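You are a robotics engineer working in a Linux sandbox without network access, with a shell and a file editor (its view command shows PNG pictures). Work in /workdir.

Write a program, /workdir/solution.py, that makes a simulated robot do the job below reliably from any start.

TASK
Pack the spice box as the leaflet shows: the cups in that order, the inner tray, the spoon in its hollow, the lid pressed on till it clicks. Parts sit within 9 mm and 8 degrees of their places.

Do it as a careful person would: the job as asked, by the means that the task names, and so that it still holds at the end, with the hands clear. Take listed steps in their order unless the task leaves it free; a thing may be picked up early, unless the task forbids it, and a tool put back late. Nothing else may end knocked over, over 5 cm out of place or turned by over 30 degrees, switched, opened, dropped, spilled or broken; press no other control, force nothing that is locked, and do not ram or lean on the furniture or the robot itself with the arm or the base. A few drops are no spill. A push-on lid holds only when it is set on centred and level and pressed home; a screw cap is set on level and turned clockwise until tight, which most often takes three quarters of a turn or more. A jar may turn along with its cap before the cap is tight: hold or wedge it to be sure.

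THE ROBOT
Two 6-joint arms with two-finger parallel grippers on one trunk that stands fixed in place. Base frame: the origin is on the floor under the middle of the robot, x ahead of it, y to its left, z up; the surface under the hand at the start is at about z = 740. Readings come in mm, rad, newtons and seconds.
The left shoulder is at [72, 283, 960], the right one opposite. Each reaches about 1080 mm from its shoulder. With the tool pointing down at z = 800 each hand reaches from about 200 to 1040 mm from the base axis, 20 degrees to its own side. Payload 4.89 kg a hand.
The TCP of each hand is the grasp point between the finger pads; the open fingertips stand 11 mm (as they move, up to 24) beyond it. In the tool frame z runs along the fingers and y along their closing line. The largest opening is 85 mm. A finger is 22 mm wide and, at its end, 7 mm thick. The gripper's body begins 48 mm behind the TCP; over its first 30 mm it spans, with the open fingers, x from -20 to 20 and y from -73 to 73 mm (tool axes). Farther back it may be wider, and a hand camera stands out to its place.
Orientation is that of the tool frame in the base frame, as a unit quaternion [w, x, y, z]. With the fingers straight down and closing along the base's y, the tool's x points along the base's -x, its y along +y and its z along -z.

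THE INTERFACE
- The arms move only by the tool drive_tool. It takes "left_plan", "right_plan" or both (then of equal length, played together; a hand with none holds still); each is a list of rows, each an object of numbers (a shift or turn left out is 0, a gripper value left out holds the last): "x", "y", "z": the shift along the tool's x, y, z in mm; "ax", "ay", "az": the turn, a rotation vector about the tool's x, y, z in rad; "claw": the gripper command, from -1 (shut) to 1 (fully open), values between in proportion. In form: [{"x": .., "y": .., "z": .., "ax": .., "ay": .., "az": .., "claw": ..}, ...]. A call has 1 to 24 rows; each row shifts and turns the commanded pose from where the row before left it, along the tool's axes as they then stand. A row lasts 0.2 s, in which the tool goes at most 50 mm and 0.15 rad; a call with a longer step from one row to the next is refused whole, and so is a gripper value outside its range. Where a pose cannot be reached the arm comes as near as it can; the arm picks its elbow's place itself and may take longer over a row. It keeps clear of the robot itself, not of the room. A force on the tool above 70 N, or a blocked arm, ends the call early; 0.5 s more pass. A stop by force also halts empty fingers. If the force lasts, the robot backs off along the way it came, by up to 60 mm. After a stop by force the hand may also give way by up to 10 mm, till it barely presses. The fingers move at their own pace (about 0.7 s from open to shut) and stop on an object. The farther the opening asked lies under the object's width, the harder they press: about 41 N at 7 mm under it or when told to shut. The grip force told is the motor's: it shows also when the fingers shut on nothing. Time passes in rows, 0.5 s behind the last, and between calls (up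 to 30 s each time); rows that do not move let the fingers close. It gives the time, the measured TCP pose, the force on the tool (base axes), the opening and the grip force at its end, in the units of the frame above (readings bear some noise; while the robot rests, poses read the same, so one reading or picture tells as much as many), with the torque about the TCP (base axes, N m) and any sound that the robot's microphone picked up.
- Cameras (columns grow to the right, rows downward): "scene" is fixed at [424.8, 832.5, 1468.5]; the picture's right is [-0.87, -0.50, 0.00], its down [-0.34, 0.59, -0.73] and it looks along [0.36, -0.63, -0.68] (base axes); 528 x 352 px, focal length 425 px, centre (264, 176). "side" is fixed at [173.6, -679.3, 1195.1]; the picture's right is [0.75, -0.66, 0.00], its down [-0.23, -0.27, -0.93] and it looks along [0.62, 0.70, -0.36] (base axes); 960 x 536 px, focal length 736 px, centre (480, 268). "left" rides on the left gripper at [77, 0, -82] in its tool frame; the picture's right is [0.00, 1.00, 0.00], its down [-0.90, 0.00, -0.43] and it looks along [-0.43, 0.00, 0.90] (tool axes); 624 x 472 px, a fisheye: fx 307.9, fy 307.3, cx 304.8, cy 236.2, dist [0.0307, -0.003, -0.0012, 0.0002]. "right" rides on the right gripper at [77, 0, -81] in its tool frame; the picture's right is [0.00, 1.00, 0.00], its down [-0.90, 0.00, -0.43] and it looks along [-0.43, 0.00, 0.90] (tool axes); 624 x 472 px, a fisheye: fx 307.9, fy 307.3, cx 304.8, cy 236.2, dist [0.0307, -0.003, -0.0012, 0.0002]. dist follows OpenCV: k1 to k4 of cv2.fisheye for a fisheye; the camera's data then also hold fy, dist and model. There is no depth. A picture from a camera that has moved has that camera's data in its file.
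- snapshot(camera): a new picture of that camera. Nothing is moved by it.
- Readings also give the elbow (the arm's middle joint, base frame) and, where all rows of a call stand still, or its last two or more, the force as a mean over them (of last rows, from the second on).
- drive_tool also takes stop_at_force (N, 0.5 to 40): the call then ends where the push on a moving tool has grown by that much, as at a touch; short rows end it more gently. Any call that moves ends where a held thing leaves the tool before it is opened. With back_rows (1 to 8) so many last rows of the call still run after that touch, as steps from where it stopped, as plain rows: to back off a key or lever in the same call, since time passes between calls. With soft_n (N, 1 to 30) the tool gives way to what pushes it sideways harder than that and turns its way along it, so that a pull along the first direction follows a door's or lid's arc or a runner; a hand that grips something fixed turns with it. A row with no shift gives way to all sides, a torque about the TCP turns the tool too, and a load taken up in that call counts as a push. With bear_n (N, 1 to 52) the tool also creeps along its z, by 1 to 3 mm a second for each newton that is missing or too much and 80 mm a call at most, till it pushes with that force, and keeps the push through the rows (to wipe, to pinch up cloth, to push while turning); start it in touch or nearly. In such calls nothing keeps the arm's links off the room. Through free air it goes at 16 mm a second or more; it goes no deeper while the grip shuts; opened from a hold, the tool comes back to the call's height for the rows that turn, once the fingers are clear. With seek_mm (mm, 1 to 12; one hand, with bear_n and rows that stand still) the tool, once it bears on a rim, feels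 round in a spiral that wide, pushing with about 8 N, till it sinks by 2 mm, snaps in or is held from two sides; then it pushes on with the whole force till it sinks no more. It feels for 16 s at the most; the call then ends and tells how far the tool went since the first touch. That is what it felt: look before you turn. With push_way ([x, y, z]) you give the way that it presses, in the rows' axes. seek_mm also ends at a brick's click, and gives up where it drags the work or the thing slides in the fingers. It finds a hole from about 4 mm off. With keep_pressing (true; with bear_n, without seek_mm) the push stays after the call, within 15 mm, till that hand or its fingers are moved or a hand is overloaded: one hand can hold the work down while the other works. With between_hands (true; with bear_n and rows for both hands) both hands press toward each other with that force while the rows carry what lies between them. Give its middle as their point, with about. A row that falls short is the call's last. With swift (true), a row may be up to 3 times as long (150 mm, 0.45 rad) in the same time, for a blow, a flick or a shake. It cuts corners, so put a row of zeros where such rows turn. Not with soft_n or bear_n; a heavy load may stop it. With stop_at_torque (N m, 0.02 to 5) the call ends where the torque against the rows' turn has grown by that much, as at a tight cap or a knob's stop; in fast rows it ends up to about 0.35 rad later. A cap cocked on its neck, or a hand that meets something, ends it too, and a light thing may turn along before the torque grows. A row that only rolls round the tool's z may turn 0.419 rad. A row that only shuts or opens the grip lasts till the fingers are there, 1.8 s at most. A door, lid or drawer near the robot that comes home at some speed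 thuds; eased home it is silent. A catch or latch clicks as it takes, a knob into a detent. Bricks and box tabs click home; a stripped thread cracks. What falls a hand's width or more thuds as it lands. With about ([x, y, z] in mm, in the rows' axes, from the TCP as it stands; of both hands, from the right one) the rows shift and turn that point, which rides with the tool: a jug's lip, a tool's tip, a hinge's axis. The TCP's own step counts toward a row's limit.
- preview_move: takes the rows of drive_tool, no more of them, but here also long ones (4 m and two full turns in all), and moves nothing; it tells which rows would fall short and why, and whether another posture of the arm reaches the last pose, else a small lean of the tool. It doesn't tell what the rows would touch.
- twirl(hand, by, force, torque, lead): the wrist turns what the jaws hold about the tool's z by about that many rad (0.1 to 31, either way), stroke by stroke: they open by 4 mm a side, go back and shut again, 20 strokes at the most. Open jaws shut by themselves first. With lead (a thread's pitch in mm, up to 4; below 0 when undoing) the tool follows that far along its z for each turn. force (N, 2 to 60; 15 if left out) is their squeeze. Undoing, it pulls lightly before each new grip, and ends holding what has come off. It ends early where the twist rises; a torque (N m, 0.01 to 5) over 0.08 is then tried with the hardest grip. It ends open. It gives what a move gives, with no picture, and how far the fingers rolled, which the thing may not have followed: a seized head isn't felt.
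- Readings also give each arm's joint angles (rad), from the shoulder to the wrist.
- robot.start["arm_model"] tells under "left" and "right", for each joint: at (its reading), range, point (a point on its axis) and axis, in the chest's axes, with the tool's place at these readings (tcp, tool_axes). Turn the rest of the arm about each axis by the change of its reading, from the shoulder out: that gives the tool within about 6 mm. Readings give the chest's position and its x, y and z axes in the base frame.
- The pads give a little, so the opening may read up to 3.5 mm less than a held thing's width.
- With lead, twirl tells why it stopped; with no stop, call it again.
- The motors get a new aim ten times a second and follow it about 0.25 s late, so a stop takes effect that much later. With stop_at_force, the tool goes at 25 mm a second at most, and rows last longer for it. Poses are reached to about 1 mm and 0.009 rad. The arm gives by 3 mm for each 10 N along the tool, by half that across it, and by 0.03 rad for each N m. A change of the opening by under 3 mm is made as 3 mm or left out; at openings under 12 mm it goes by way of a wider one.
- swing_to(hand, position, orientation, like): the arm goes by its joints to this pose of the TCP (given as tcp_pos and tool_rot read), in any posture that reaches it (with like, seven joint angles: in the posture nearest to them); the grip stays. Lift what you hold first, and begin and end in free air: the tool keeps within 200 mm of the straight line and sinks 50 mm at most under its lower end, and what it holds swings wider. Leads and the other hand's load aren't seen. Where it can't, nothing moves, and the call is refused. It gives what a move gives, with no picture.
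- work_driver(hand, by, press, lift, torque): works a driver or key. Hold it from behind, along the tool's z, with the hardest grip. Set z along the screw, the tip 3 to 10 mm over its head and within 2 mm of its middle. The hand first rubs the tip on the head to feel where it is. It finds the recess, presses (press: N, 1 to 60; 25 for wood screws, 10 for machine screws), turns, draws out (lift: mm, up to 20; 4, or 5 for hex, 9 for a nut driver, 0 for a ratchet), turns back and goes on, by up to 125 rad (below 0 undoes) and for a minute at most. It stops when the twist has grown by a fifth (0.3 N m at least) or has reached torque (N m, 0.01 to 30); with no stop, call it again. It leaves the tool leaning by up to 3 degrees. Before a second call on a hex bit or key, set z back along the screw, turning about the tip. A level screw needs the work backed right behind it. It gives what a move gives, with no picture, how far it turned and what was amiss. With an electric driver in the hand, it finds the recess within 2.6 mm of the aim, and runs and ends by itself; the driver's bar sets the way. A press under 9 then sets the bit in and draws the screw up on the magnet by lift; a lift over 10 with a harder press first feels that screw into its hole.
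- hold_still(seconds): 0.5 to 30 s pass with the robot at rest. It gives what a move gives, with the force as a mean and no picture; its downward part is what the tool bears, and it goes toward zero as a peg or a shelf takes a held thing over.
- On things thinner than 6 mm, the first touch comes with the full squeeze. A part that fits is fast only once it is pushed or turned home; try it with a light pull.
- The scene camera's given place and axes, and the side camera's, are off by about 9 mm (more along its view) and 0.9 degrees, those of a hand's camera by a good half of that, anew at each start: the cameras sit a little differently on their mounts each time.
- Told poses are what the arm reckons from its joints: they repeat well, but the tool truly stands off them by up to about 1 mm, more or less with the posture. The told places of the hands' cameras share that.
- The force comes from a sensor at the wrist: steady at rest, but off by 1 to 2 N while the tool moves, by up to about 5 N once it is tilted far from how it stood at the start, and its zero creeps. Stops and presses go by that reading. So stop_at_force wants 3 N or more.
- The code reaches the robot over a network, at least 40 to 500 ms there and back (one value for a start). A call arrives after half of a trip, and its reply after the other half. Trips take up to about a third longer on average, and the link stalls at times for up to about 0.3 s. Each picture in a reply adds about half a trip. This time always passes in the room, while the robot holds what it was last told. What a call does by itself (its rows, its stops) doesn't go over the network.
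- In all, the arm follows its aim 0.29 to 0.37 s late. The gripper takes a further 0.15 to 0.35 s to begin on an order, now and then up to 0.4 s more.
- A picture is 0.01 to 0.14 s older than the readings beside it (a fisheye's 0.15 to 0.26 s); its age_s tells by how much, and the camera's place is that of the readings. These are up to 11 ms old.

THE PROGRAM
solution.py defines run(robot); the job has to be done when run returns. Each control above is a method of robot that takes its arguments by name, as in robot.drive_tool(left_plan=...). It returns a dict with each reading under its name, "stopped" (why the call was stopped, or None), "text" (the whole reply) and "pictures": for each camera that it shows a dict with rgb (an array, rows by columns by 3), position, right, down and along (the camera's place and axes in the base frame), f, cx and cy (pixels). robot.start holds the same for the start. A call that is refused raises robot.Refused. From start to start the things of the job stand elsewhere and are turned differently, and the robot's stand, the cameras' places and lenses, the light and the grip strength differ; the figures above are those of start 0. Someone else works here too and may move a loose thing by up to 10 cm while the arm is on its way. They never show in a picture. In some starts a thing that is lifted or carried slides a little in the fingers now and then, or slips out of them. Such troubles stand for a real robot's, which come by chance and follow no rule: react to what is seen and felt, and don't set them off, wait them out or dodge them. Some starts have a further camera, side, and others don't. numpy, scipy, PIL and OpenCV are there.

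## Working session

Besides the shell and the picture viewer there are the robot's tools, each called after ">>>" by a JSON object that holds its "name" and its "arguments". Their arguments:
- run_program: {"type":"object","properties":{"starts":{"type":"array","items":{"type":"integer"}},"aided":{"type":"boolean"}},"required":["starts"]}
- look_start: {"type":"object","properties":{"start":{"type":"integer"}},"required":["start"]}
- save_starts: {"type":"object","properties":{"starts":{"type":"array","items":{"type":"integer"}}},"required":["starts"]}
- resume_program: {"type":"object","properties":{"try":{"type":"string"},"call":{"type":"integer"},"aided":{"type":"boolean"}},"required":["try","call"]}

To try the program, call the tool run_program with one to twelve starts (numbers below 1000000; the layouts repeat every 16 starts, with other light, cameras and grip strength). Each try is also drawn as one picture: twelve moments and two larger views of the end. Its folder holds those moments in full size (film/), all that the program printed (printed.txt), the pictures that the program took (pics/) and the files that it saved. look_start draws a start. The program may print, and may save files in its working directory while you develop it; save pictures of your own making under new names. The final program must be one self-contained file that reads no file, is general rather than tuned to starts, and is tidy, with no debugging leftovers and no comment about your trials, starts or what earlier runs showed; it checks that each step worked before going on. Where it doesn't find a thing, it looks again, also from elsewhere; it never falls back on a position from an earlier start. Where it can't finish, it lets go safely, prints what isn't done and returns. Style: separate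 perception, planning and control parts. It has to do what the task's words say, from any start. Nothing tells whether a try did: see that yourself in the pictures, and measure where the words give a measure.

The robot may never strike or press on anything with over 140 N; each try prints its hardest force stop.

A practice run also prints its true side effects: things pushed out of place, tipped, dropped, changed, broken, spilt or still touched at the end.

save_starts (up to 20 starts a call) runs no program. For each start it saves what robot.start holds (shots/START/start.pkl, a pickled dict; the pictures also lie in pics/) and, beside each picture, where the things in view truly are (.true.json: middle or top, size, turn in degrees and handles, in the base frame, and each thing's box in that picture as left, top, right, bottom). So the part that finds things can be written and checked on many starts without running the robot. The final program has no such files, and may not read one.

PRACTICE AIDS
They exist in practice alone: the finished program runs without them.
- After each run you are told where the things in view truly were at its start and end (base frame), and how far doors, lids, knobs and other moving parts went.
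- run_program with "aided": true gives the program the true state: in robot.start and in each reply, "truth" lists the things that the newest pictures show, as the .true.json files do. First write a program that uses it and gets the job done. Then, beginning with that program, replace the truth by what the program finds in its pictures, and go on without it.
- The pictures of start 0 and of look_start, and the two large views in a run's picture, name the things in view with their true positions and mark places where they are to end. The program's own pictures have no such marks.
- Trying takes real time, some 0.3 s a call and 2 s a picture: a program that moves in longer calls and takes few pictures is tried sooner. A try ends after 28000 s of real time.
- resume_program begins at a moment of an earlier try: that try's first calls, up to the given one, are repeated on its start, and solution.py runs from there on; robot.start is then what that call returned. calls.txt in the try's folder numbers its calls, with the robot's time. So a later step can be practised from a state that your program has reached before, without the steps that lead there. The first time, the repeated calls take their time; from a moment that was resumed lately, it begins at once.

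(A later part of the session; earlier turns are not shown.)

View /workdir/v/scene0.png

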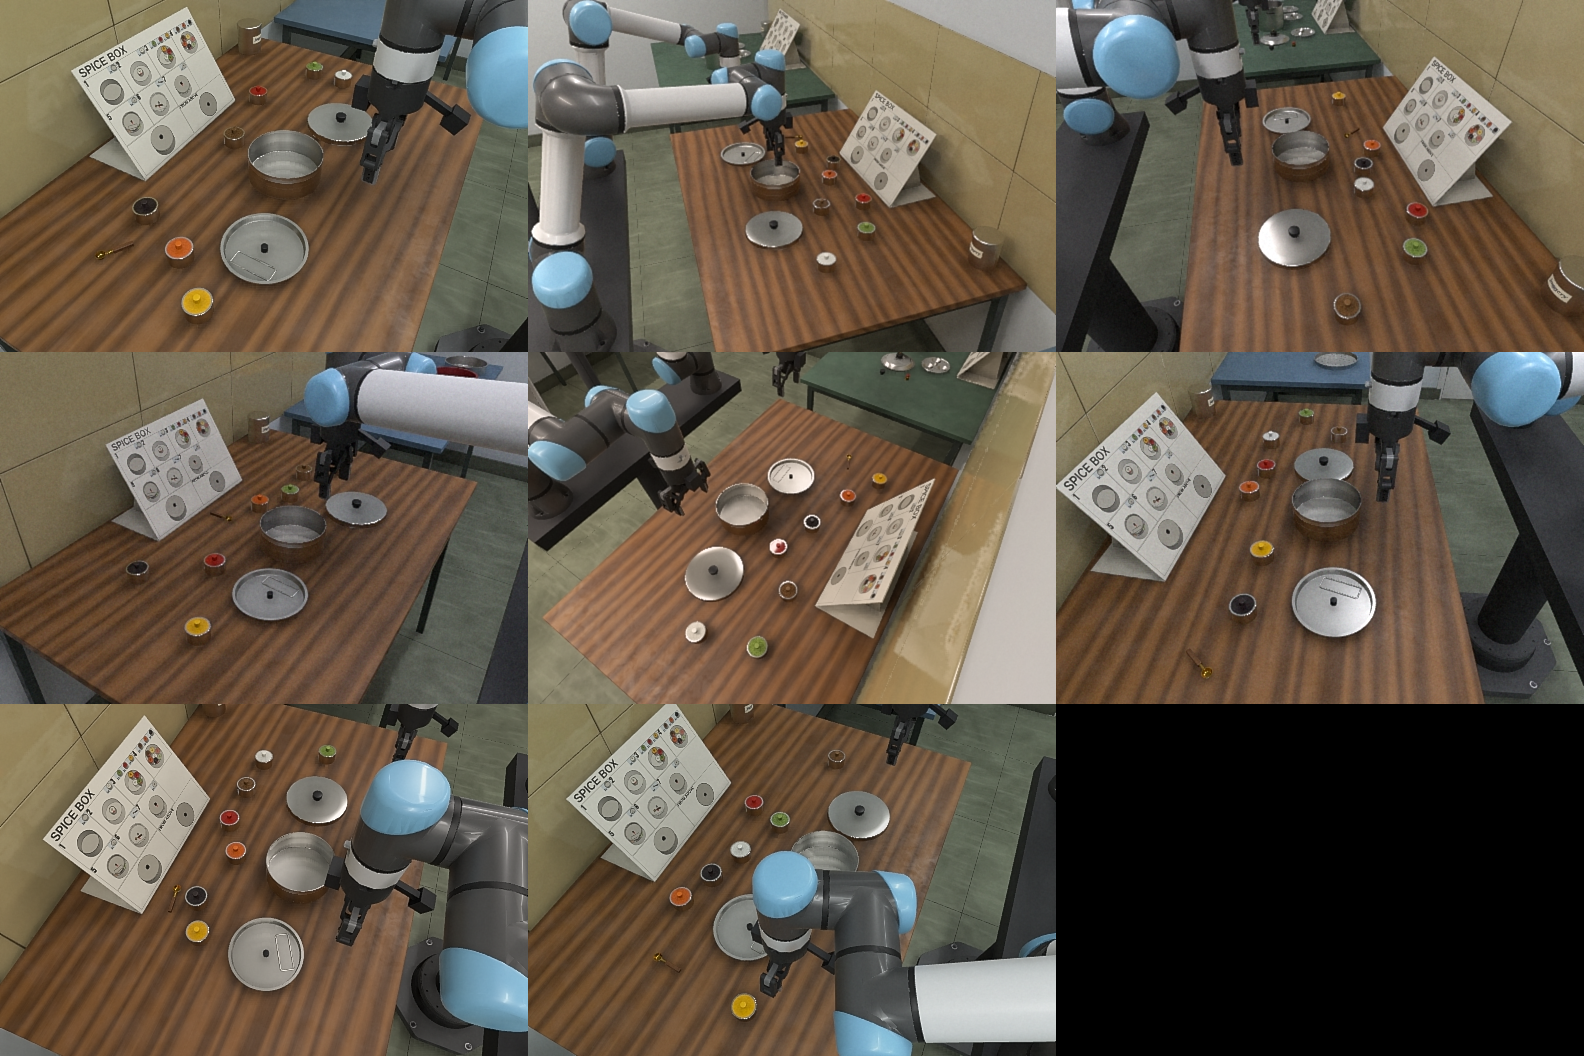

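View /workdir/v/scene1.png

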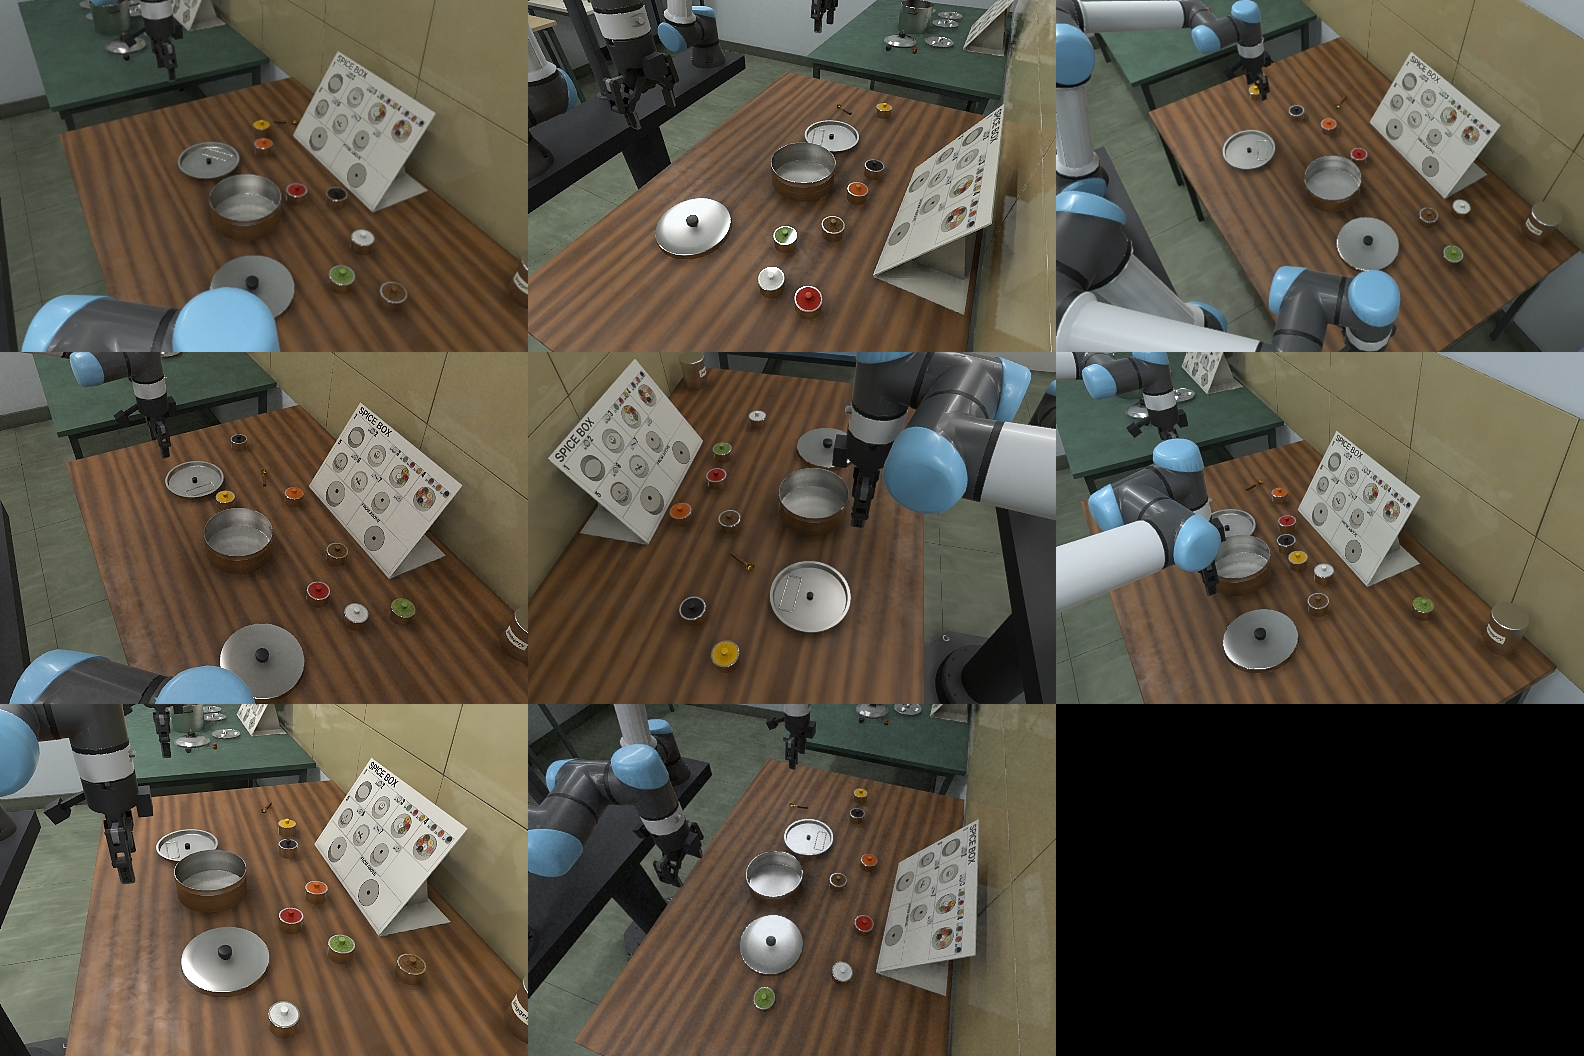

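```bash
cd /workdir; cat > tr.py <<'E'
import json,glob,pickle
def truth(i):
    T={}
    for f in glob.glob(f'shots/{i}/pics/*.true.json'):
        for t in json.load(open(f))['things']: T[t['name']]=t
    return T
if __name__=='__main__':
  for i in range(16):
    d=pickle.load(open(f'shots/{i}/start.pkl','rb'))
    print('---',i,d['left_tcp_pos'],d['right_tcp_pos'],d['chest position'],{c:(p['position'].tolist(),p['rgb'].shape,p['f']) for c,p in d['pictures'].items()})
    for n,t in sorted(truth(i).items()): print('  ',n,t['centre'],t['size'],t['yaw'],t['foot_top_z'],t.get('handles'))
E
python3 tr.py
```

```text
--- 0 [510.9, 325.2, 1055.9] [544.6, -132.7, 1067.3] [0.1, -0.0, 960.1] {'scene': ([424.8, 832.5, 1468.5], (352, 528, 3), 425.4), 'right': ([467.4, -133.5, 1147.6], (472, 624, 3), 307.9), 'left': ([434.5, 326.3, 1137.7], (472, 624, 3), 307.9), 'side': ([173.6, -679.3, 1195.1], (536, 960, 3), 736.3)}
   black mustard seed cup [973.0, 397.0, 764.0] [57.0, 57.0, 49.0] -67.0 [740.0, 789.0] [[973.0, 397.0, 783.0]]
   brown cumin cup [944.0, 69.0, 764.0] [57.0, 57.0, 49.0] -2.0 [740.0, 789.0] [[944.0, 69.0, 783.0]]
   green fennel seed cup [906.0, -379.0, 764.0] [57.0, 57.0, 49.0] -158.0 [740.0, 789.0] [[906.0, -379.0, 783.0]]
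   inner tray [692.0, 351.0, 749.0] [185.0, 185.0, 18.0] 179.0 [740.0, 758.0] [[692.0, 351.0, 752.0]]
   orange sambar powder cup [835.0, 453.0, 764.0] [57.0, 57.0, 49.0] -172.0 [740.0, 789.0] [[835.0, 453.0, 783.0]]
   red chilli powder cup [993.0, -150.0, 764.0] [57.0, 57.0, 49.0] 7.0 [740.0, 789.0] [[993.0, -150.0, 783.0]]
   round spice box [765.0, 116.0, 776.0] [185.0, 185.0, 72.0] -79.0 [740.0, 812.0] None
   spice box lid [722.0, -153.0, 759.0] [194.0, 194.0, 38.0] -18.0 [740.0, 778.0] [[722.0, -153.0, 771.0]]
   spice spoon [966.0, 508.0, 745.0] [80.0, 22.0, 10.0] -122.0 [740.0, 750.0] None
   white salt cup [801.0, -374.0, 764.0] [57.0, 57.0, 49.0] -177.0 [740.0, 789.0] [[801.0, -374.0, 783.0]]
   yellow turmeric cup [732.0, 534.0, 764.0] [57.0, 57.0, 49.0] 99.0 [740.0, 789.0] [[732.0, 534.0, 783.0]]
--- 1 [615.5, 433.0, 993.4] [621.5, -150.2, 1067.1] [0.1, 0.1, 960.0] {'scene': ([308.0, -1337.1, 1750.5], (352, 528, 3), 483.6), 'right': ([544.5, -150.8, 1147.4], (472, 624, 3), 307.9), 'left': ([539.5, 433.6, 1075.0], (472, 624, 3), 307.9), 'side': ([606.9, -837.4, 1067.7], (536, 960, 3), 736.3)}
   black mustard seed cup [968.0, 240.0, 764.0] [57.0, 57.0, 49.0] -160.0 [740.0, 789.0] [[968.0, 240.0, 783.0]]
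   brown cumin cup [815.0, -34.0, 764.0] [57.0, 57.0, 49.0] -85.0 [740.0, 789.0] [[815.0, -34.0, 783.0]]
   green fennel seed cup [907.0, -206.0, 764.0] [57.0, 57.0, 49.0] -153.0 [740.0, 789.0] [[907.0, -206.0, 783.0]]
   inner tray [639.0, 438.0, 749.0] [185.0, 185.0, 18.0] 48.0 [740.0, 758.0] [[639.0, 438.0, 752.0]]
   orange sambar powder cup [911.0, 138.0, 764.0] [57.0, 57.0, 49.0] -55.0 [740.0, 789.0] [[911.0, 138.0, 783.0]]
   red chilli powder cup [968.0, -49.0, 764.0] [57.0, 57.0, 49.0] -157.0 [740.0, 789.0] [[968.0, -49.0, 783.0]]
   round spice box [703.0, 163.0, 776.0] [185.0, 185.0, 72.0] -4.0 [740.0, 812.0] None
   spice box lid [627.0, -90.0, 759.0] [194.0, 194.0, 38.0] -125.0 [740.0, 778.0] [[627.0, -90.0, 771.0]]
   spice spoon [892.0, 530.0, 745.0] [80.0, 22.0, 10.0] 163.0 [740.0, 750.0] None
   white salt cup [731.0, -305.0, 764.0] [57.0, 57.0, 49.0] 27.0 [740.0, 789.0] [[731.0, -305.0, 783.0]]
   yellow turmeric cup [887.0, 406.0, 764.0] [57.0, 57.0, 49.0] -39.0 [740.0, 789.0] [[887.0, 406.0, 783.0]]
--- 2 [613.1, 471.8, 1065.5] [536.5, -162.2, 1081.0] [-0.1, -0.1, 959.9] {'scene': ([584.6, -710.2, 1450.0], (352, 528, 3), 341.6), 'right': ([459.4, -162.9, 1161.0], (472, 624, 3), 307.9), 'left': ([537.1, 472.5, 1147.2], (472, 624, 3), 307.9), 'side': ([150.0, 815.8, 1177.6], (536, 960, 3), 703.7)}
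   black mustard seed cup [891.0, 93.0, 764.0] [57.0, 57.0, 49.0] 40.0 [740.0, 789.0] [[891.0, 93.0, 783.0]]
   brown cumin cup [712.0, -360.0, 764.0] [57.0, 57.0, 49.0] -64.0 [740.0, 789.0] [[712.0, -360.0, 783.0]]
   green fennel seed cup [915.0, -250.0, 764.0] [57.0, 57.0, 49.0] -34.0 [740.0, 789.0] [[915.0, -250.0, 783.0]]
   inner tray [690.0, 437.0, 749.0] [185.0, 185.0, 18.0] 179.0 [740.0, 758.0] [[690.0, 437.0, 752.0]]
   orange sambar powder cup [949.0, 182.0, 764.0] [57.0, 57.0, 49.0] -94.0 [740.0, 789.0] [[949.0, 182.0, 783.0]]
   red chilli powder cup [972.0, -134.0, 764.0] [57.0, 57.0, 49.0] -98.0 [740.0, 789.0] [[972.0, -134.0, 783.0]]
   round spice box [703.0, 174.0, 776.0] [185.0, 185.0, 72.0] -13.0 [740.0, 812.0] None
   spice box lid [633.0, -132.0, 759.0] [194.0, 194.0, 38.0] -123.0 [740.0, 778.0] [[633.0, -132.0, 771.0]]
   spice spoon [916.0, 310.0, 745.0] [80.0, 22.0, 10.0] 33.0 [740.0, 750.0] None
   white salt cup [863.0, -1.0, 764.0] [57.0, 57.0, 49.0] 67.0 [740.0, 789.0] [[863.0, -1.0, 783.0]]
   yellow turmeric cup [926.0, 546.0, 764.0] [57.0, 57.0, 49.0] -6.0 [740.0, 789.0] [[926.0, 546.0, 783.0]]
--- 3 [540.6, 148.9, 1084.4] [600.3, -309.7, 1066.9] [-0.0, -0.1, 959.9] {'scene': ([209.7, 943.4, 1563.6], (352, 528, 3), 483.6), 'right': ([523.0, -310.4, 1147.2], (472, 624, 3), 307.9), 'left': ([464.3, 149.9, 1166.2], (472, 624, 3), 307.9), 'side': ([24.3, -1056.4, 1358.6], (536, 960, 3), 736.3)}
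   black mustard seed cup [990.0, 306.0, 764.0] [57.0, 57.0, 49.0] -5.0 [740.0, 789.0] [[990.0, 306.0, 783.0]]
   brown cumin cup [887.0, -401.0, 764.0] [57.0, 57.0, 49.0] -23.0 [740.0, 789.0] [[887.0, -401.0, 783.0]]
   green fennel seed cup [857.0, -251.0, 764.0] [57.0, 57.0, 49.0] 77.0 [740.0, 789.0] [[857.0, -251.0, 783.0]]
   inner tray [664.0, 187.0, 749.0] [185.0, 185.0, 18.0] -2.0 [740.0, 758.0] [[664.0, 187.0, 752.0]]
   orange sambar powder cup [905.0, -144.0, 764.0] [57.0, 57.0, 49.0] -28.0 [740.0, 789.0] [[905.0, -144.0, 783.0]]
   red chilli powder cup [843.0, 174.0, 764.0] [57.0, 57.0, 49.0] 164.0 [740.0, 789.0] [[843.0, 174.0, 783.0]]
   round spice box [728.0, -37.0, 776.0] [185.0, 185.0, 72.0] -171.0 [740.0, 812.0] None
   spice box lid [644.0, -295.0, 759.0] [194.0, 194.0, 38.0] 112.0 [740.0, 778.0] [[644.0, -295.0, 771.0]]
   spice spoon [978.0, -38.0, 745.0] [80.0, 22.0, 10.0] 2.0 [740.0, 750.0] None
   white salt cup [782.0, -500.0, 764.0] [57.0, 57.0, 49.0] -55.0 [740.0, 789.0] [[782.0, -500.0, 783.0]]
   yellow turmeric cup [734.0, 382.0, 764.0] [57.0, 57.0, 49.0] 143.0 [740.0, 789.0] [[734.0, 382.0, 783.0]]
--- 4 [638.2, 273.6, 1072.8] [661.4, -232.1, 1029.0] [-0.0, 0.1, 960.1] {'scene': ([1146.5, -489.8, 1662.2], (352, 528, 3), 301.9), 'right': ([584.2, -232.8, 1109.1], (472, 624, 3), 307.9), 'left': ([561.9, 274.6, 1154.7], (472, 624, 3), 307.9), 'side': ([-16.9, 933.3, 1381.9], (536, 960, 3), 736.3)}
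   black mustard seed cup [891.0, 31.0, 764.0] [57.0, 57.0, 49.0] 1.0 [740.0, 789.0] [[891.0, 31.0, 783.0]]
   brown cumin cup [957.0, -227.0, 764.0] [57.0, 57.0, 49.0] -176.0 [740.0, 789.0] [[957.0, -227.0, 783.0]]
   green fennel seed cup [976.0, -413.0, 764.0] [57.0, 57.0, 49.0] -55.0 [740.0, 789.0] [[976.0, -413.0, 783.0]]
   inner tray [700.0, 187.0, 749.0] [185.0, 185.0, 18.0] -88.0 [740.0, 758.0] [[700.0, 187.0, 752.0]]
   orange sambar powder cup [944.0, 205.0, 764.0] [57.0, 57.0, 49.0] 85.0 [740.0, 789.0] [[944.0, 205.0, 783.0]]
   red chilli powder cup [846.0, -117.0, 764.0] [57.0, 57.0, 49.0] -179.0 [740.0, 789.0] [[846.0, -117.0, 783.0]]
   round spice box [652.0, -58.0, 776.0] [185.0, 185.0, 72.0] 84.0 [740.0, 812.0] None
   spice box lid [716.0, -300.0, 759.0] [194.0, 194.0, 38.0] -12.0 [740.0, 778.0] [[716.0, -300.0, 771.0]]
   spice spoon [856.0, 389.0, 745.0] [80.0, 22.0, 10.0] -67.0 [740.0, 750.0] None
   white salt cup [801.0, -475.0, 764.0] [57.0, 57.0, 49.0] 140.0 [740.0, 789.0] [[801.0, -475.0, 783.0]]
   yellow turmeric cup [1009.0, 347.0, 764.0] [57.0, 57.0, 49.0] -145.0 [740.0, 789.0] [[1009.0, 347.0, 783.0]]
--- 5 [573.2, 313.1, 1048.1] [517.8, -214.2, 1098.7] [0.0, -0.1, 959.9] {'scene': ([641.9, 891.7, 1472.2], (352, 528, 3), 388.7), 'right': ([440.7, -215.2, 1178.8], (472, 624, 3), 307.9), 'left': ([497.0, 314.1, 1129.9], (472, 624, 3), 307.9), 'side': ([350.6, -866.4, 1198.7], (536, 960, 3), 725.3)}
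   black mustard seed cup [844.0, 409.0, 764.0] [57.0, 57.0, 49.0] -128.0 [740.0, 789.0] [[844.0, 409.0, 783.0]]
   brown cumin cup [664.0, -330.0, 764.0] [57.0, 57.0, 49.0] 136.0 [740.0, 789.0] [[664.0, -330.0, 783.0]]
   green fennel seed cup [791.0, -450.0, 764.0] [57.0, 57.0, 49.0] -125.0 [740.0, 789.0] [[791.0, -450.0, 783.0]]
   inner tray [650.0, 370.0, 749.0] [185.0, 185.0, 18.0] -17.0 [740.0, 758.0] [[650.0, 370.0, 752.0]]
   orange sambar powder cup [913.0, 5.0, 764.0] [57.0, 57.0, 49.0] -96.0 [740.0, 789.0] [[913.0, 5.0, 783.0]]
   red chilli powder cup [883.0, -109.0, 764.0] [57.0, 57.0, 49.0] -153.0 [740.0, 789.0] [[883.0, -109.0, 783.0]]
   round spice box [683.0, 87.0, 776.0] [185.0, 185.0, 72.0] 173.0 [740.0, 812.0] None
   spice box lid [706.0, -151.0, 759.0] [194.0, 194.0, 38.0] -104.0 [740.0, 778.0] [[706.0, -151.0, 771.0]]
   spice spoon [908.0, 533.0, 745.0] [80.0, 22.0, 10.0] -40.0 [740.0, 750.0] None
   white salt cup [895.0, -278.0, 764.0] [57.0, 57.0, 49.0] 171.0 [740.0, 789.0] [[895.0, -278.0, 783.0]]
   yellow turmeric cup [832.0, 245.0, 764.0] [57.0, 57.0, 49.0] -90.0 [740.0, 789.0] [[832.0, 245.0, 783.0]]
--- 6 [541.9, 313.1, 1078.1] [530.2, -183.2, 991.5] [-0.0, -0.0, 960.1] {'scene': ([583.9, 606.4, 1636.8], (352, 528, 3), 374.1), 'right': ([453.1, -184.1, 1071.8], (472, 624, 3), 307.9), 'left': ([465.9, 313.9, 1160.1], (472, 624, 3), 307.9), 'side': ([100.4, 652.4, 1201.1], (536, 960, 3), 659.3)}
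   black mustard seed cup [907.0, 254.0, 764.0] [57.0, 57.0, 49.0] 4.0 [740.0, 789.0] [[907.0, 254.0, 783.0]]
   brown cumin cup [930.0, -152.0, 764.0] [57.0, 57.0, 49.0] -80.0 [740.0, 789.0] [[930.0, -152.0, 783.0]]
   green fennel seed cup [733.0, -379.0, 764.0] [57.0, 57.0, 49.0] -127.0 [740.0, 789.0] [[733.0, -379.0, 783.0]]
   inner tray [686.0, 328.0, 749.0] [185.0, 185.0, 18.0] -62.0 [740.0, 758.0] [[686.0, 328.0, 752.0]]
   orange sambar powder cup [865.0, 87.0, 764.0] [57.0, 57.0, 49.0] -39.0 [740.0, 789.0] [[865.0, 87.0, 783.0]]
   red chilli powder cup [927.0, -13.0, 764.0] [57.0, 57.0, 49.0] -141.0 [740.0, 789.0] [[927.0, -13.0, 783.0]]
   round spice box [680.0, 79.0, 776.0] [185.0, 185.0, 72.0] -8.0 [740.0, 812.0] None
   spice box lid [710.0, -187.0, 759.0] [194.0, 194.0, 38.0] -90.0 [740.0, 778.0] [[710.0, -187.0, 771.0]]
   spice spoon [970.0, 270.0, 745.0] [80.0, 22.0, 10.0] 100.0 [740.0, 750.0] None
   white salt cup [921.0, -284.0, 764.0] [57.0, 57.0, 49.0] -143.0 [740.0, 789.0] [[921.0, -284.0, 783.0]]
   yellow turmeric cup [862.0, 341.0, 764.0] [57.0, 57.0, 49.0] -108.0 [740.0, 789.0] [[862.0, 341.0, 783.0]]
--- 7 [574.0, 489.6, 996.6] [557.7, -55.6, 1066.6] [-0.0, 0.0, 960.1] {'scene': ([461.1, 697.7, 1668.6], (352, 528, 3), 388.1), 'right': ([480.8, -56.3, 1146.5], (472, 624, 3), 307.9), 'left': ([497.8, 490.7, 1078.4], (472, 624, 3), 307.9), 'side': ([286.6, 980.7, 1085.1], (536, 960, 3), 736.3)}
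   black mustard seed cup [913.0, 280.0, 764.0] [57.0, 57.0, 49.0] -27.0 [740.0, 789.0] [[913.0, 280.0, 783.0]]
   brown cumin cup [777.0, -295.0, 764.0] [57.0, 57.0, 49.0] 20.0 [740.0, 789.0] [[777.0, -295.0, 783.0]]
   green fennel seed cup [826.0, 32.0, 764.0] [57.0, 57.0, 49.0] -44.0 [740.0, 789.0] [[826.0, 32.0, 783.0]]
   inner tray [746.0, 368.0, 749.0] [185.0, 185.0, 18.0] -93.0 [740.0, 758.0] [[746.0, 368.0, 752.0]]
   orange sambar powder cup [945.0, 379.0, 764.0] [57.0, 57.0, 49.0] 36.0 [740.0, 789.0] [[945.0, 379.0, 783.0]]
   red chilli powder cup [929.0, 4.0, 764.0] [57.0, 57.0, 49.0] 61.0 [740.0, 789.0] [[929.0, 4.0, 783.0]]
   round spice box [644.0, 128.0, 776.0] [185.0, 185.0, 72.0] -173.0 [740.0, 812.0] None
   spice box lid [625.0, -107.0, 759.0] [194.0, 194.0, 38.0] 178.0 [740.0, 778.0] [[625.0, -107.0, 771.0]]
   spice spoon [884.0, 539.0, 745.0] [80.0, 22.0, 10.0] 176.0 [740.0, 750.0] None
   white salt cup [878.0, 178.0, 764.0] [57.0, 57.0, 49.0] 142.0 [740.0, 789.0] [[878.0, 178.0, 783.0]]
   yellow turmeric cup [657.0, 553.0, 764.0] [57.0, 57.0, 49.0] -97.0 [740.0, 789.0] [[657.0, 553.0, 783.0]]
--- 8 [665.3, 450.7, 1049.2] [432.8, -532.0, 1027.4] [0.1, 0.0, 960.0] {'scene': ([362.8, -721.0, 1612.5], (352, 528, 3), 483.6), 'right': ([355.7, -532.6, 1107.6], (472, 624, 3), 307.9), 'left': ([589.3, 451.8, 1131.2], (472, 624, 3), 307.9), 'side': ([354.2, 982.9, 1081.3], (536, 960, 3), 719.4)}
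   black mustard seed cup [984.0, 76.0, 764.0] [57.0, 57.0, 49.0] 8.0 [740.0, 789.0] [[984.0, 76.0, 783.0]]
   brown cumin cup [910.0, -256.0, 764.0] [57.0, 57.0, 49.0] -61.0 [740.0, 789.0] [[910.0, -256.0, 783.0]]
   green fennel seed cup [838.0, -165.0, 764.0] [57.0, 57.0, 49.0] 108.0 [740.0, 789.0] [[838.0, -165.0, 783.0]]
   inner tray [744.0, 407.0, 749.0] [185.0, 185.0, 18.0] 127.0 [740.0, 758.0] [[744.0, 407.0, 752.0]]
   orange sambar powder cup [918.0, 383.0, 764.0] [57.0, 57.0, 49.0] -88.0 [740.0, 789.0] [[918.0, 383.0, 783.0]]
   red chilli powder cup [897.0, 140.0, 764.0] [57.0, 57.0, 49.0] 95.0 [740.0, 789.0] [[897.0, 140.0, 783.0]]
   round spice box [743.0, 141.0, 776.0] [185.0, 185.0, 72.0] -5.0 [740.0, 812.0] None
   spice box lid [652.0, -88.0, 759.0] [194.0, 194.0, 38.0] -179.0 [740.0, 778.0] [[652.0, -88.0, 771.0]]
   spice spoon [1062.0, 503.0, 745.0] [80.0, 22.0, 10.0] 144.0 [740.0, 750.0] None
   white salt cup [949.0, -91.0, 764.0] [57.0, 57.0, 49.0] -177.0 [740.0, 789.0] [[949.0, -91.0, 783.0]]
   yellow turmeric cup [961.0, 483.0, 764.0] [57.0, 57.0, 49.0] 172.0 [740.0, 789.0] [[961.0, 483.0, 783.0]]
--- 9 [670.2, 290.0, 1077.0] [579.0, -330.4, 1072.9] [0.0, 0.1, 959.9] {'scene': ([1094.7, -726.9, 1422.5], (352, 528, 3), 335.5), 'right': ([502.0, -331.0, 1152.9], (472, 624, 3), 307.9), 'left': ([594.1, 291.0, 1159.2], (472, 624, 3), 307.9), 'side': ([288.6, 757.1, 1220.9], (536, 960, 3), 671.8)}
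   black mustard seed cup [944.0, 79.0, 764.0] [57.0, 57.0, 49.0] -43.0 [740.0, 789.0] [[944.0, 79.0, 783.0]]
   brown cumin cup [924.0, -189.0, 764.0] [57.0, 57.0, 49.0] 177.0 [740.0, 789.0] [[924.0, -189.0, 783.0]]
   green fennel seed cup [836.0, -272.0, 764.0] [57.0, 57.0, 49.0] -40.0 [740.0, 789.0] [[836.0, -272.0, 783.0]]
   inner tray [761.0, 191.0, 749.0] [185.0, 185.0, 18.0] -72.0 [740.0, 758.0] [[761.0, 191.0, 752.0]]
   orange sambar powder cup [935.0, -40.0, 764.0] [57.0, 57.0, 49.0] -165.0 [740.0, 789.0] [[935.0, -40.0, 783.0]]
   red chilli powder cup [955.0, -392.0, 764.0] [57.0, 57.0, 49.0] -166.0 [740.0, 789.0] [[955.0, -392.0, 783.0]]
   round spice box [768.0, -42.0, 776.0] [185.0, 185.0, 72.0] -3.0 [740.0, 812.0] None
   spice box lid [604.0, -337.0, 759.0] [194.0, 194.0, 38.0] -137.0 [740.0, 778.0] [[604.0, -337.0, 771.0]]
   spice spoon [729.0, 389.0, 745.0] [80.0, 22.0, 10.0] -26.0 [740.0, 750.0] None
   white salt cup [865.0, -387.0, 764.0] [57.0, 57.0, 49.0] -6.0 [740.0, 789.0] [[865.0, -387.0, 783.0]]
   yellow turmeric cup [872.0, 425.0, 764.0] [57.0, 57.0, 49.0] 49.0 [740.0, 789.0] [[872.0, 425.0, 783.0]]
--- 10 [653.9, 311.1, 1001.0] [416.4, -583.1, 1091.0] [-0.2, 0.1, 960.1] {'scene': ([189.8, -790.5, 2040.4], (352, 528, 3), 483.6), 'right': ([339.5, -583.7, 1170.9], (472, 624, 3), 307.9), 'left': ([577.7, 311.8, 1082.5], (472, 624, 3), 307.9), 'side': ([268.0, 977.2, 1223.1], (536, 960, 3), 736.3)}
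   black mustard seed cup [826.0, 366.0, 764.0] [57.0, 57.0, 49.0] -176.0 [740.0, 789.0] [[826.0, 366.0, 783.0]]
   brown cumin cup [932.0, -264.0, 764.0] [57.0, 57.0, 49.0] -123.0 [740.0, 789.0] [[932.0, -264.0, 783.0]]
   green fennel seed cup [901.0, -409.0, 764.0] [57.0, 57.0, 49.0] 109.0 [740.0, 789.0] [[901.0, -409.0, 783.0]]
   inner tray [592.0, 305.0, 749.0] [185.0, 185.0, 18.0] 65.0 [740.0, 758.0] [[592.0, 305.0, 752.0]]
   orange sambar powder cup [889.0, 241.0, 764.0] [57.0, 57.0, 49.0] -145.0 [740.0, 789.0] [[889.0, 241.0, 783.0]]
   red chilli powder cup [897.0, 62.0, 764.0] [57.0, 57.0, 49.0] -9.0 [740.0, 789.0] [[897.0, 62.0, 783.0]]
   round spice box [746.0, 1.0, 776.0] [185.0, 185.0, 72.0] 85.0 [740.0, 812.0] None
   spice box lid [718.0, -234.0, 759.0] [194.0, 194.0, 38.0] -101.0 [740.0, 778.0] [[718.0, -234.0, 771.0]]
   spice spoon [1012.0, 338.0, 745.0] [80.0, 22.0, 10.0] 27.0 [740.0, 750.0] None
   white salt cup [1040.0, -297.0, 764.0] [57.0, 57.0, 49.0] -26.0 [740.0, 789.0] [[1040.0, -297.0, 783.0]]
   yellow turmeric cup [754.0, 552.0, 764.0] [57.0, 57.0, 49.0] 80.0 [740.0, 789.0] [[754.0, 552.0, 783.0]]
--- 11 [603.0, 344.2, 992.5] [420.0, -562.9, 1091.7] [0.1, 0.1, 960.1] {'scene': ([384.9, -713.8, 1697.3], (352, 528, 3), 477.7), 'right': ([342.8, -563.3, 1171.5], (472, 624, 3), 307.9), 'left': ([526.9, 345.3, 1074.5], (472, 624, 3), 307.9), 'side': ([306.0, 1052.2, 1127.1], (536, 960, 3), 736.3)}
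   black mustard seed cup [924.0, 581.0, 764.0] [57.0, 57.0, 49.0] -139.0 [740.0, 789.0] [[924.0, 581.0, 783.0]]
   brown cumin cup [951.0, -15.0, 764.0] [57.0, 57.0, 49.0] -13.0 [740.0, 789.0] [[951.0, -15.0, 783.0]]
   green fennel seed cup [994.0, -244.0, 764.0] [57.0, 57.0, 49.0] -90.0 [740.0, 789.0] [[994.0, -244.0, 783.0]]
   inner tray [717.0, 461.0, 749.0] [185.0, 185.0, 18.0] 3.0 [740.0, 758.0] [[717.0, 461.0, 752.0]]
   orange sambar powder cup [960.0, 244.0, 764.0] [57.0, 57.0, 49.0] -177.0 [740.0, 789.0] [[960.0, 244.0, 783.0]]
   red chilli powder cup [837.0, -111.0, 764.0] [57.0, 57.0, 49.0] 152.0 [740.0, 789.0] [[837.0, -111.0, 783.0]]
   round spice box [727.0, 132.0, 776.0] [185.0, 185.0, 72.0] 84.0 [740.0, 812.0] None
   spice box lid [634.0, -211.0, 759.0] [194.0, 194.0, 38.0] 157.0 [740.0, 778.0] [[634.0, -211.0, 771.0]]
   spice spoon [926.0, 383.0, 745.0] [80.0, 22.0, 10.0] -113.0 [740.0, 750.0] None
   white salt cup [884.0, -208.0, 764.0] [57.0, 57.0, 49.0] -162.0 [740.0, 789.0] [[884.0, -208.0, 783.0]]
   yellow turmeric cup [765.0, 317.0, 764.0] [57.0, 57.0, 49.0] -92.0 [740.0, 789.0] [[765.0, 317.0, 783.0]]
--- 12 [548.4, 117.9, 1073.4] [523.5, -332.8, 991.2] [-0.0, 0.0, 960.1] {'scene': ([567.2, 600.7, 1566.6], (352, 528, 3), 406.2), 'right': ([446.3, -333.7, 1071.2], (472, 624, 3), 307.9), 'left': ([472.1, 118.8, 1155.3], (472, 624, 3), 307.9), 'side': ([-50.0, 874.1, 1360.0], (536, 960, 3), 736.3)}
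   black mustard seed cup [868.0, 225.0, 764.0] [57.0, 57.0, 49.0] -58.0 [740.0, 789.0] [[868.0, 225.0, 783.0]]
   brown cumin cup [864.0, -41.0, 764.0] [57.0, 57.0, 49.0] 99.0 [740.0, 789.0] [[864.0, -41.0, 783.0]]
   green fennel seed cup [967.0, -303.0, 764.0] [57.0, 57.0, 49.0] -47.0 [740.0, 789.0] [[967.0, -303.0, 783.0]]
   inner tray [621.0, 130.0, 749.0] [185.0, 185.0, 18.0] 87.0 [740.0, 758.0] [[621.0, 130.0, 752.0]]
   orange sambar powder cup [998.0, -40.0, 764.0] [57.0, 57.0, 49.0] -6.0 [740.0, 789.0] [[998.0, -40.0, 783.0]]
   red chilli powder cup [948.0, -189.0, 764.0] [57.0, 57.0, 49.0] 42.0 [740.0, 789.0] [[948.0, -189.0, 783.0]]
   round spice box [660.0, -142.0, 776.0] [185.0, 185.0, 72.0] 139.0 [740.0, 812.0] None
   spice box lid [658.0, -398.0, 759.0] [194.0, 194.0, 38.0] -88.0 [740.0, 778.0] [[658.0, -398.0, 771.0]]
   spice spoon [803.0, 64.0, 745.0] [80.0, 22.0, 10.0] -30.0 [740.0, 750.0] None
   white salt cup [903.0, -485.0, 764.0] [57.0, 57.0, 49.0] -129.0 [740.0, 789.0] [[903.0, -485.0, 783.0]]
   yellow turmeric cup [766.0, 309.0, 764.0] [57.0, 57.0, 49.0] -120.0 [740.0, 789.0] [[766.0, 309.0, 783.0]]
--- 13 [630.1, 374.6, 1062.4] [552.2, -96.0, 1045.9] [-0.1, 0.1, 959.8] {'scene': ([418.1, -825.8, 1733.1], (352, 528, 3), 483.6), 'right': ([475.5, -97.6, 1125.8], (472, 624, 3), 307.9), 'left': ([554.1, 375.5, 1144.4], (472, 624, 3), 307.9), 'side': ([288.3, -638.1, 1176.5], (536, 960, 3), 736.3)}
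   black mustard seed cup [880.0, 212.0, 764.0] [57.0, 57.0, 49.0] 7.0 [740.0, 789.0] [[880.0, 212.0, 783.0]]
   brown cumin cup [843.0, -55.0, 764.0] [57.0, 57.0, 49.0] 161.0 [740.0, 789.0] [[843.0, -55.0, 783.0]]
   green fennel seed cup [1079.0, -205.0, 764.0] [57.0, 57.0, 49.0] -145.0 [740.0, 789.0] [[1079.0, -205.0, 783.0]]
   inner tray [752.0, 388.0, 749.0] [185.0, 185.0, 18.0] -93.0 [740.0, 758.0] [[752.0, 388.0, 752.0]]
   orange sambar powder cup [975.0, 454.0, 764.0] [57.0, 57.0, 49.0] -137.0 [740.0, 789.0] [[975.0, 454.0, 783.0]]
   red chilli powder cup [926.0, 297.0, 764.0] [57.0, 57.0, 49.0] -74.0 [740.0, 789.0] [[926.0, 297.0, 783.0]]
   round spice box [712.0, 180.0, 776.0] [185.0, 185.0, 72.0] -179.0 [740.0, 812.0] None
   spice box lid [663.0, -75.0, 759.0] [194.0, 194.0, 38.0] -87.0 [740.0, 778.0] [[663.0, -75.0, 771.0]]
   spice spoon [931.0, 579.0, 745.0] [80.0, 22.0, 10.0] -165.0 [740.0, 750.0] None
   white salt cup [914.0, 39.0, 764.0] [57.0, 57.0, 49.0] 89.0 [740.0, 789.0] [[914.0, 39.0, 783.0]]
   yellow turmeric cup [875.0, 125.0, 764.0] [57.0, 57.0, 49.0] 146.0 [740.0, 789.0] [[875.0, 125.0, 783.0]]
--- 14 [604.9, 271.2, 1061.9] [519.4, -210.6, 1038.1] [-0.0, -0.3, 960.0] {'scene': ([603.7, -800.2, 1416.3], (352, 528, 3), 412.6), 'right': ([442.0, -211.4, 1118.0], (472, 624, 3), 307.9), 'left': ([528.6, 272.5, 1144.0], (472, 624, 3), 307.9), 'side': ([444.2, 995.2, 1192.8], (536, 960, 3), 736.3)}
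   black mustard seed cup [920.0, 195.0, 764.0] [57.0, 57.0, 49.0] 66.0 [740.0, 789.0] [[920.0, 195.0, 783.0]]
   brown cumin cup [1035.0, -317.0, 764.0] [57.0, 57.0, 49.0] 42.0 [740.0, 789.0] [[1035.0, -317.0, 783.0]]
   green fennel seed cup [917.0, -230.0, 764.0] [57.0, 57.0, 49.0] -100.0 [740.0, 789.0] [[917.0, -230.0, 783.0]]
   inner tray [629.0, 291.0, 749.0] [185.0, 185.0, 18.0] -89.0 [740.0, 758.0] [[629.0, 291.0, 752.0]]
   orange sambar powder cup [931.0, -27.0, 764.0] [57.0, 57.0, 49.0] -161.0 [740.0, 789.0] [[931.0, -27.0, 783.0]]
   red chilli powder cup [837.0, -116.0, 764.0] [57.0, 57.0, 49.0] -127.0 [740.0, 789.0] [[837.0, -116.0, 783.0]]
   round spice box [674.0, 66.0, 776.0] [185.0, 185.0, 72.0] -101.0 [740.0, 812.0] None
   spice box lid [669.0, -191.0, 759.0] [194.0, 194.0, 38.0] -97.0 [740.0, 778.0] [[669.0, -191.0, 771.0]]
   spice spoon [930.0, 501.0, 745.0] [80.0, 22.0, 10.0] 55.0 [740.0, 750.0] None
   white salt cup [748.0, -372.0, 764.0] [57.0, 57.0, 49.0] -176.0 [740.0, 789.0] [[748.0, -372.0, 783.0]]
   yellow turmeric cup [952.0, 318.0, 764.0] [57.0, 57.0, 49.0] -149.0 [740.0, 789.0] [[952.0, 318.0, 783.0]]
--- 15 [638.2, 387.5, 1027.0] [545.4, -129.8, 1036.4] [0.1, 0.0, 959.9] {'scene': ([941.5, -454.2, 1618.9], (352, 528, 3), 308.3), 'right': ([468.2, -130.7, 1116.8], (472, 624, 3), 307.9), 'left': ([562.1, 388.5, 1109.2], (472, 624, 3), 307.9), 'side': ([622.4, -761.4, 1121.2], (536, 960, 3), 681.6)}
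   black mustard seed cup [856.0, 480.0, 764.0] [57.0, 57.0, 49.0] 155.0 [740.0, 789.0] [[856.0, 480.0, 783.0]]
   brown cumin cup [870.0, 145.0, 764.0] [57.0, 57.0, 49.0] -59.0 [740.0, 789.0] [[870.0, 145.0, 783.0]]
   green fennel seed cup [786.0, -290.0, 764.0] [57.0, 57.0, 49.0] -167.0 [740.0, 789.0] [[786.0, -290.0, 783.0]]
   inner tray [710.0, 314.0, 749.0] [185.0, 185.0, 18.0] 97.0 [740.0, 758.0] [[710.0, 314.0, 752.0]]
   orange sambar powder cup [950.0, 263.0, 764.0] [57.0, 57.0, 49.0] 36.0 [740.0, 789.0] [[950.0, 263.0, 783.0]]
   red chilli powder cup [986.0, 15.0, 764.0] [57.0, 57.0, 49.0] -57.0 [740.0, 789.0] [[986.0, 15.0, 783.0]]
   round spice box [670.0, 76.0, 776.0] [185.0, 185.0, 72.0] -88.0 [740.0, 812.0] None
   spice box lid [740.0, -133.0, 759.0] [194.0, 194.0, 38.0] -91.0 [740.0, 778.0] [[740.0, -133.0, 771.0]]
   spice spoon [613.0, 472.0, 745.0] [80.0, 22.0, 10.0] 9.0 [740.0, 750.0] None
   white salt cup [962.0, -151.0, 764.0] [57.0, 57.0, 49.0] -48.0 [740.0, 789.0] [[962.0, -151.0, 783.0]]
   yellow turmeric cup [841.0, 603.0, 764.0] [57.0, 57.0, 49.0] -38.0 [740.0, 789.0] [[841.0, 603.0, 783.0]]
```

```bash
cd /workdir; python3 -c "
from PIL import Image
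im=Image.open('shots/0/pics/000_side.png').crop((470,70,770,310)).resize((1200,960),Image.LANCZOS); im.save('v/a.png')
ims=[Image.open(f'shots/{i}/pics/000_side.png').resize((480,268)) for i in range(16)]
M=Image.new('RGB',(480*4,268*4))
for i,im in enumerate(ims): M.paste(im,((i%4)*480,(i//4)*268))
M.save('v/b.png')
"
```

```text
(no output)
```

View /workdir/v/a.png

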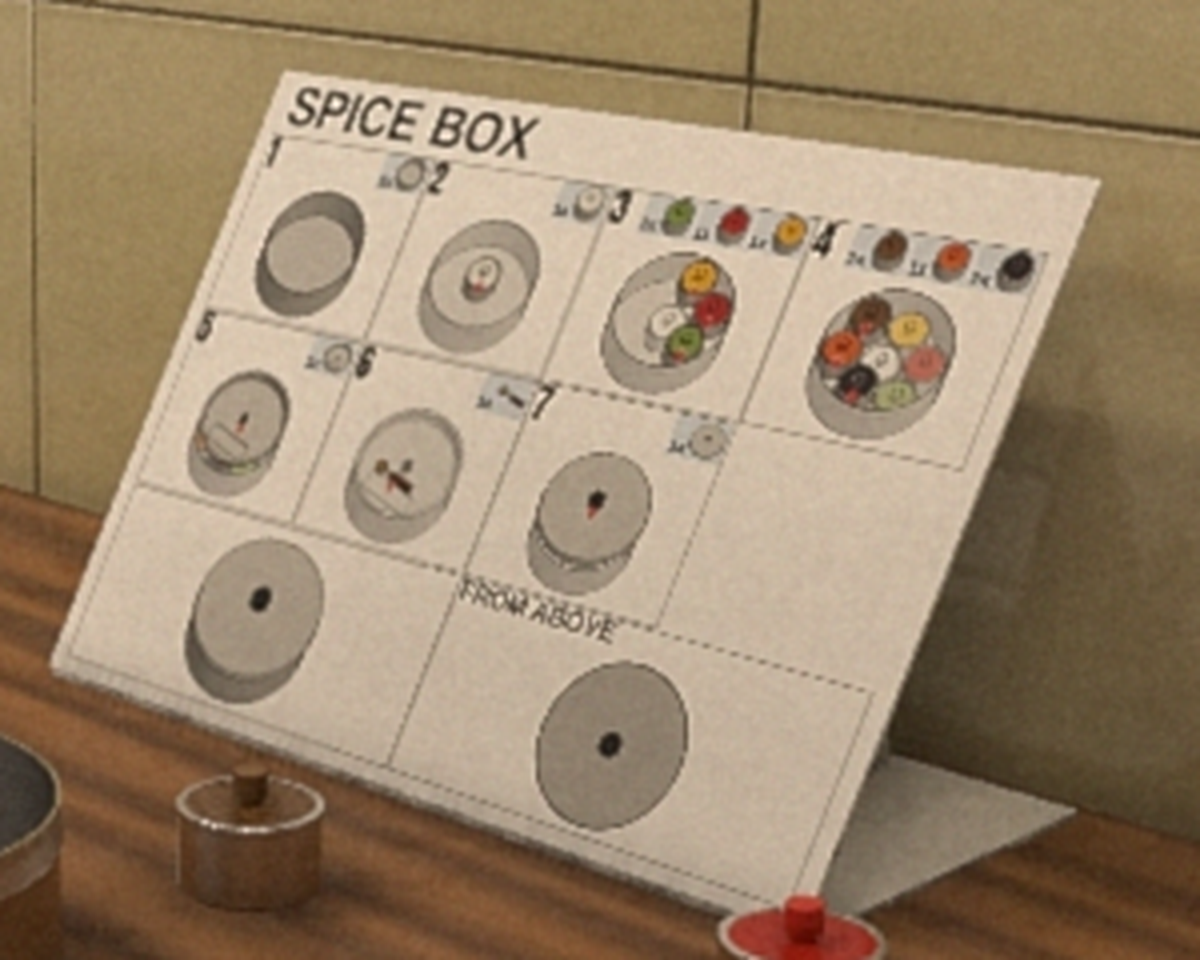

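```bash
cd /workdir; cat > lf.py <<'E'
import pickle,numpy as np,cv2
from tr import truth
out=[]
for i in range(16):
    d=pickle.load(open(f'shots/{i}/start.pkl','rb'))
    p=d['pictures']['side']
    by=truth(i)['round spice box']['centre'][1]
    # plane
    u,v=np.meshgrid(np.linspace(330,-330,480),np.linspace(450,-50,364))
    P=np.stack([1040+v*np.sin(.7),by*0.7+20+u,740+v*np.cos(.7)],-1)-p['position']
    z=P@p['along']
    X=(P@p['right']/z*p['f']+p['cx']).astype('f4');Y=(P@p['down']/z*p['f']+p['cy']).astype('f4')
    out.append(cv2.remap(p['rgb'],X,Y,cv2.INTER_CUBIC))
M=np.vstack([np.hstack(out[r*4:r*4+4]) for r in range(4)])
cv2.imwrite('v/a.png',M[...,::-1])
E
python3 lf.py
```

```text
(no output)
```

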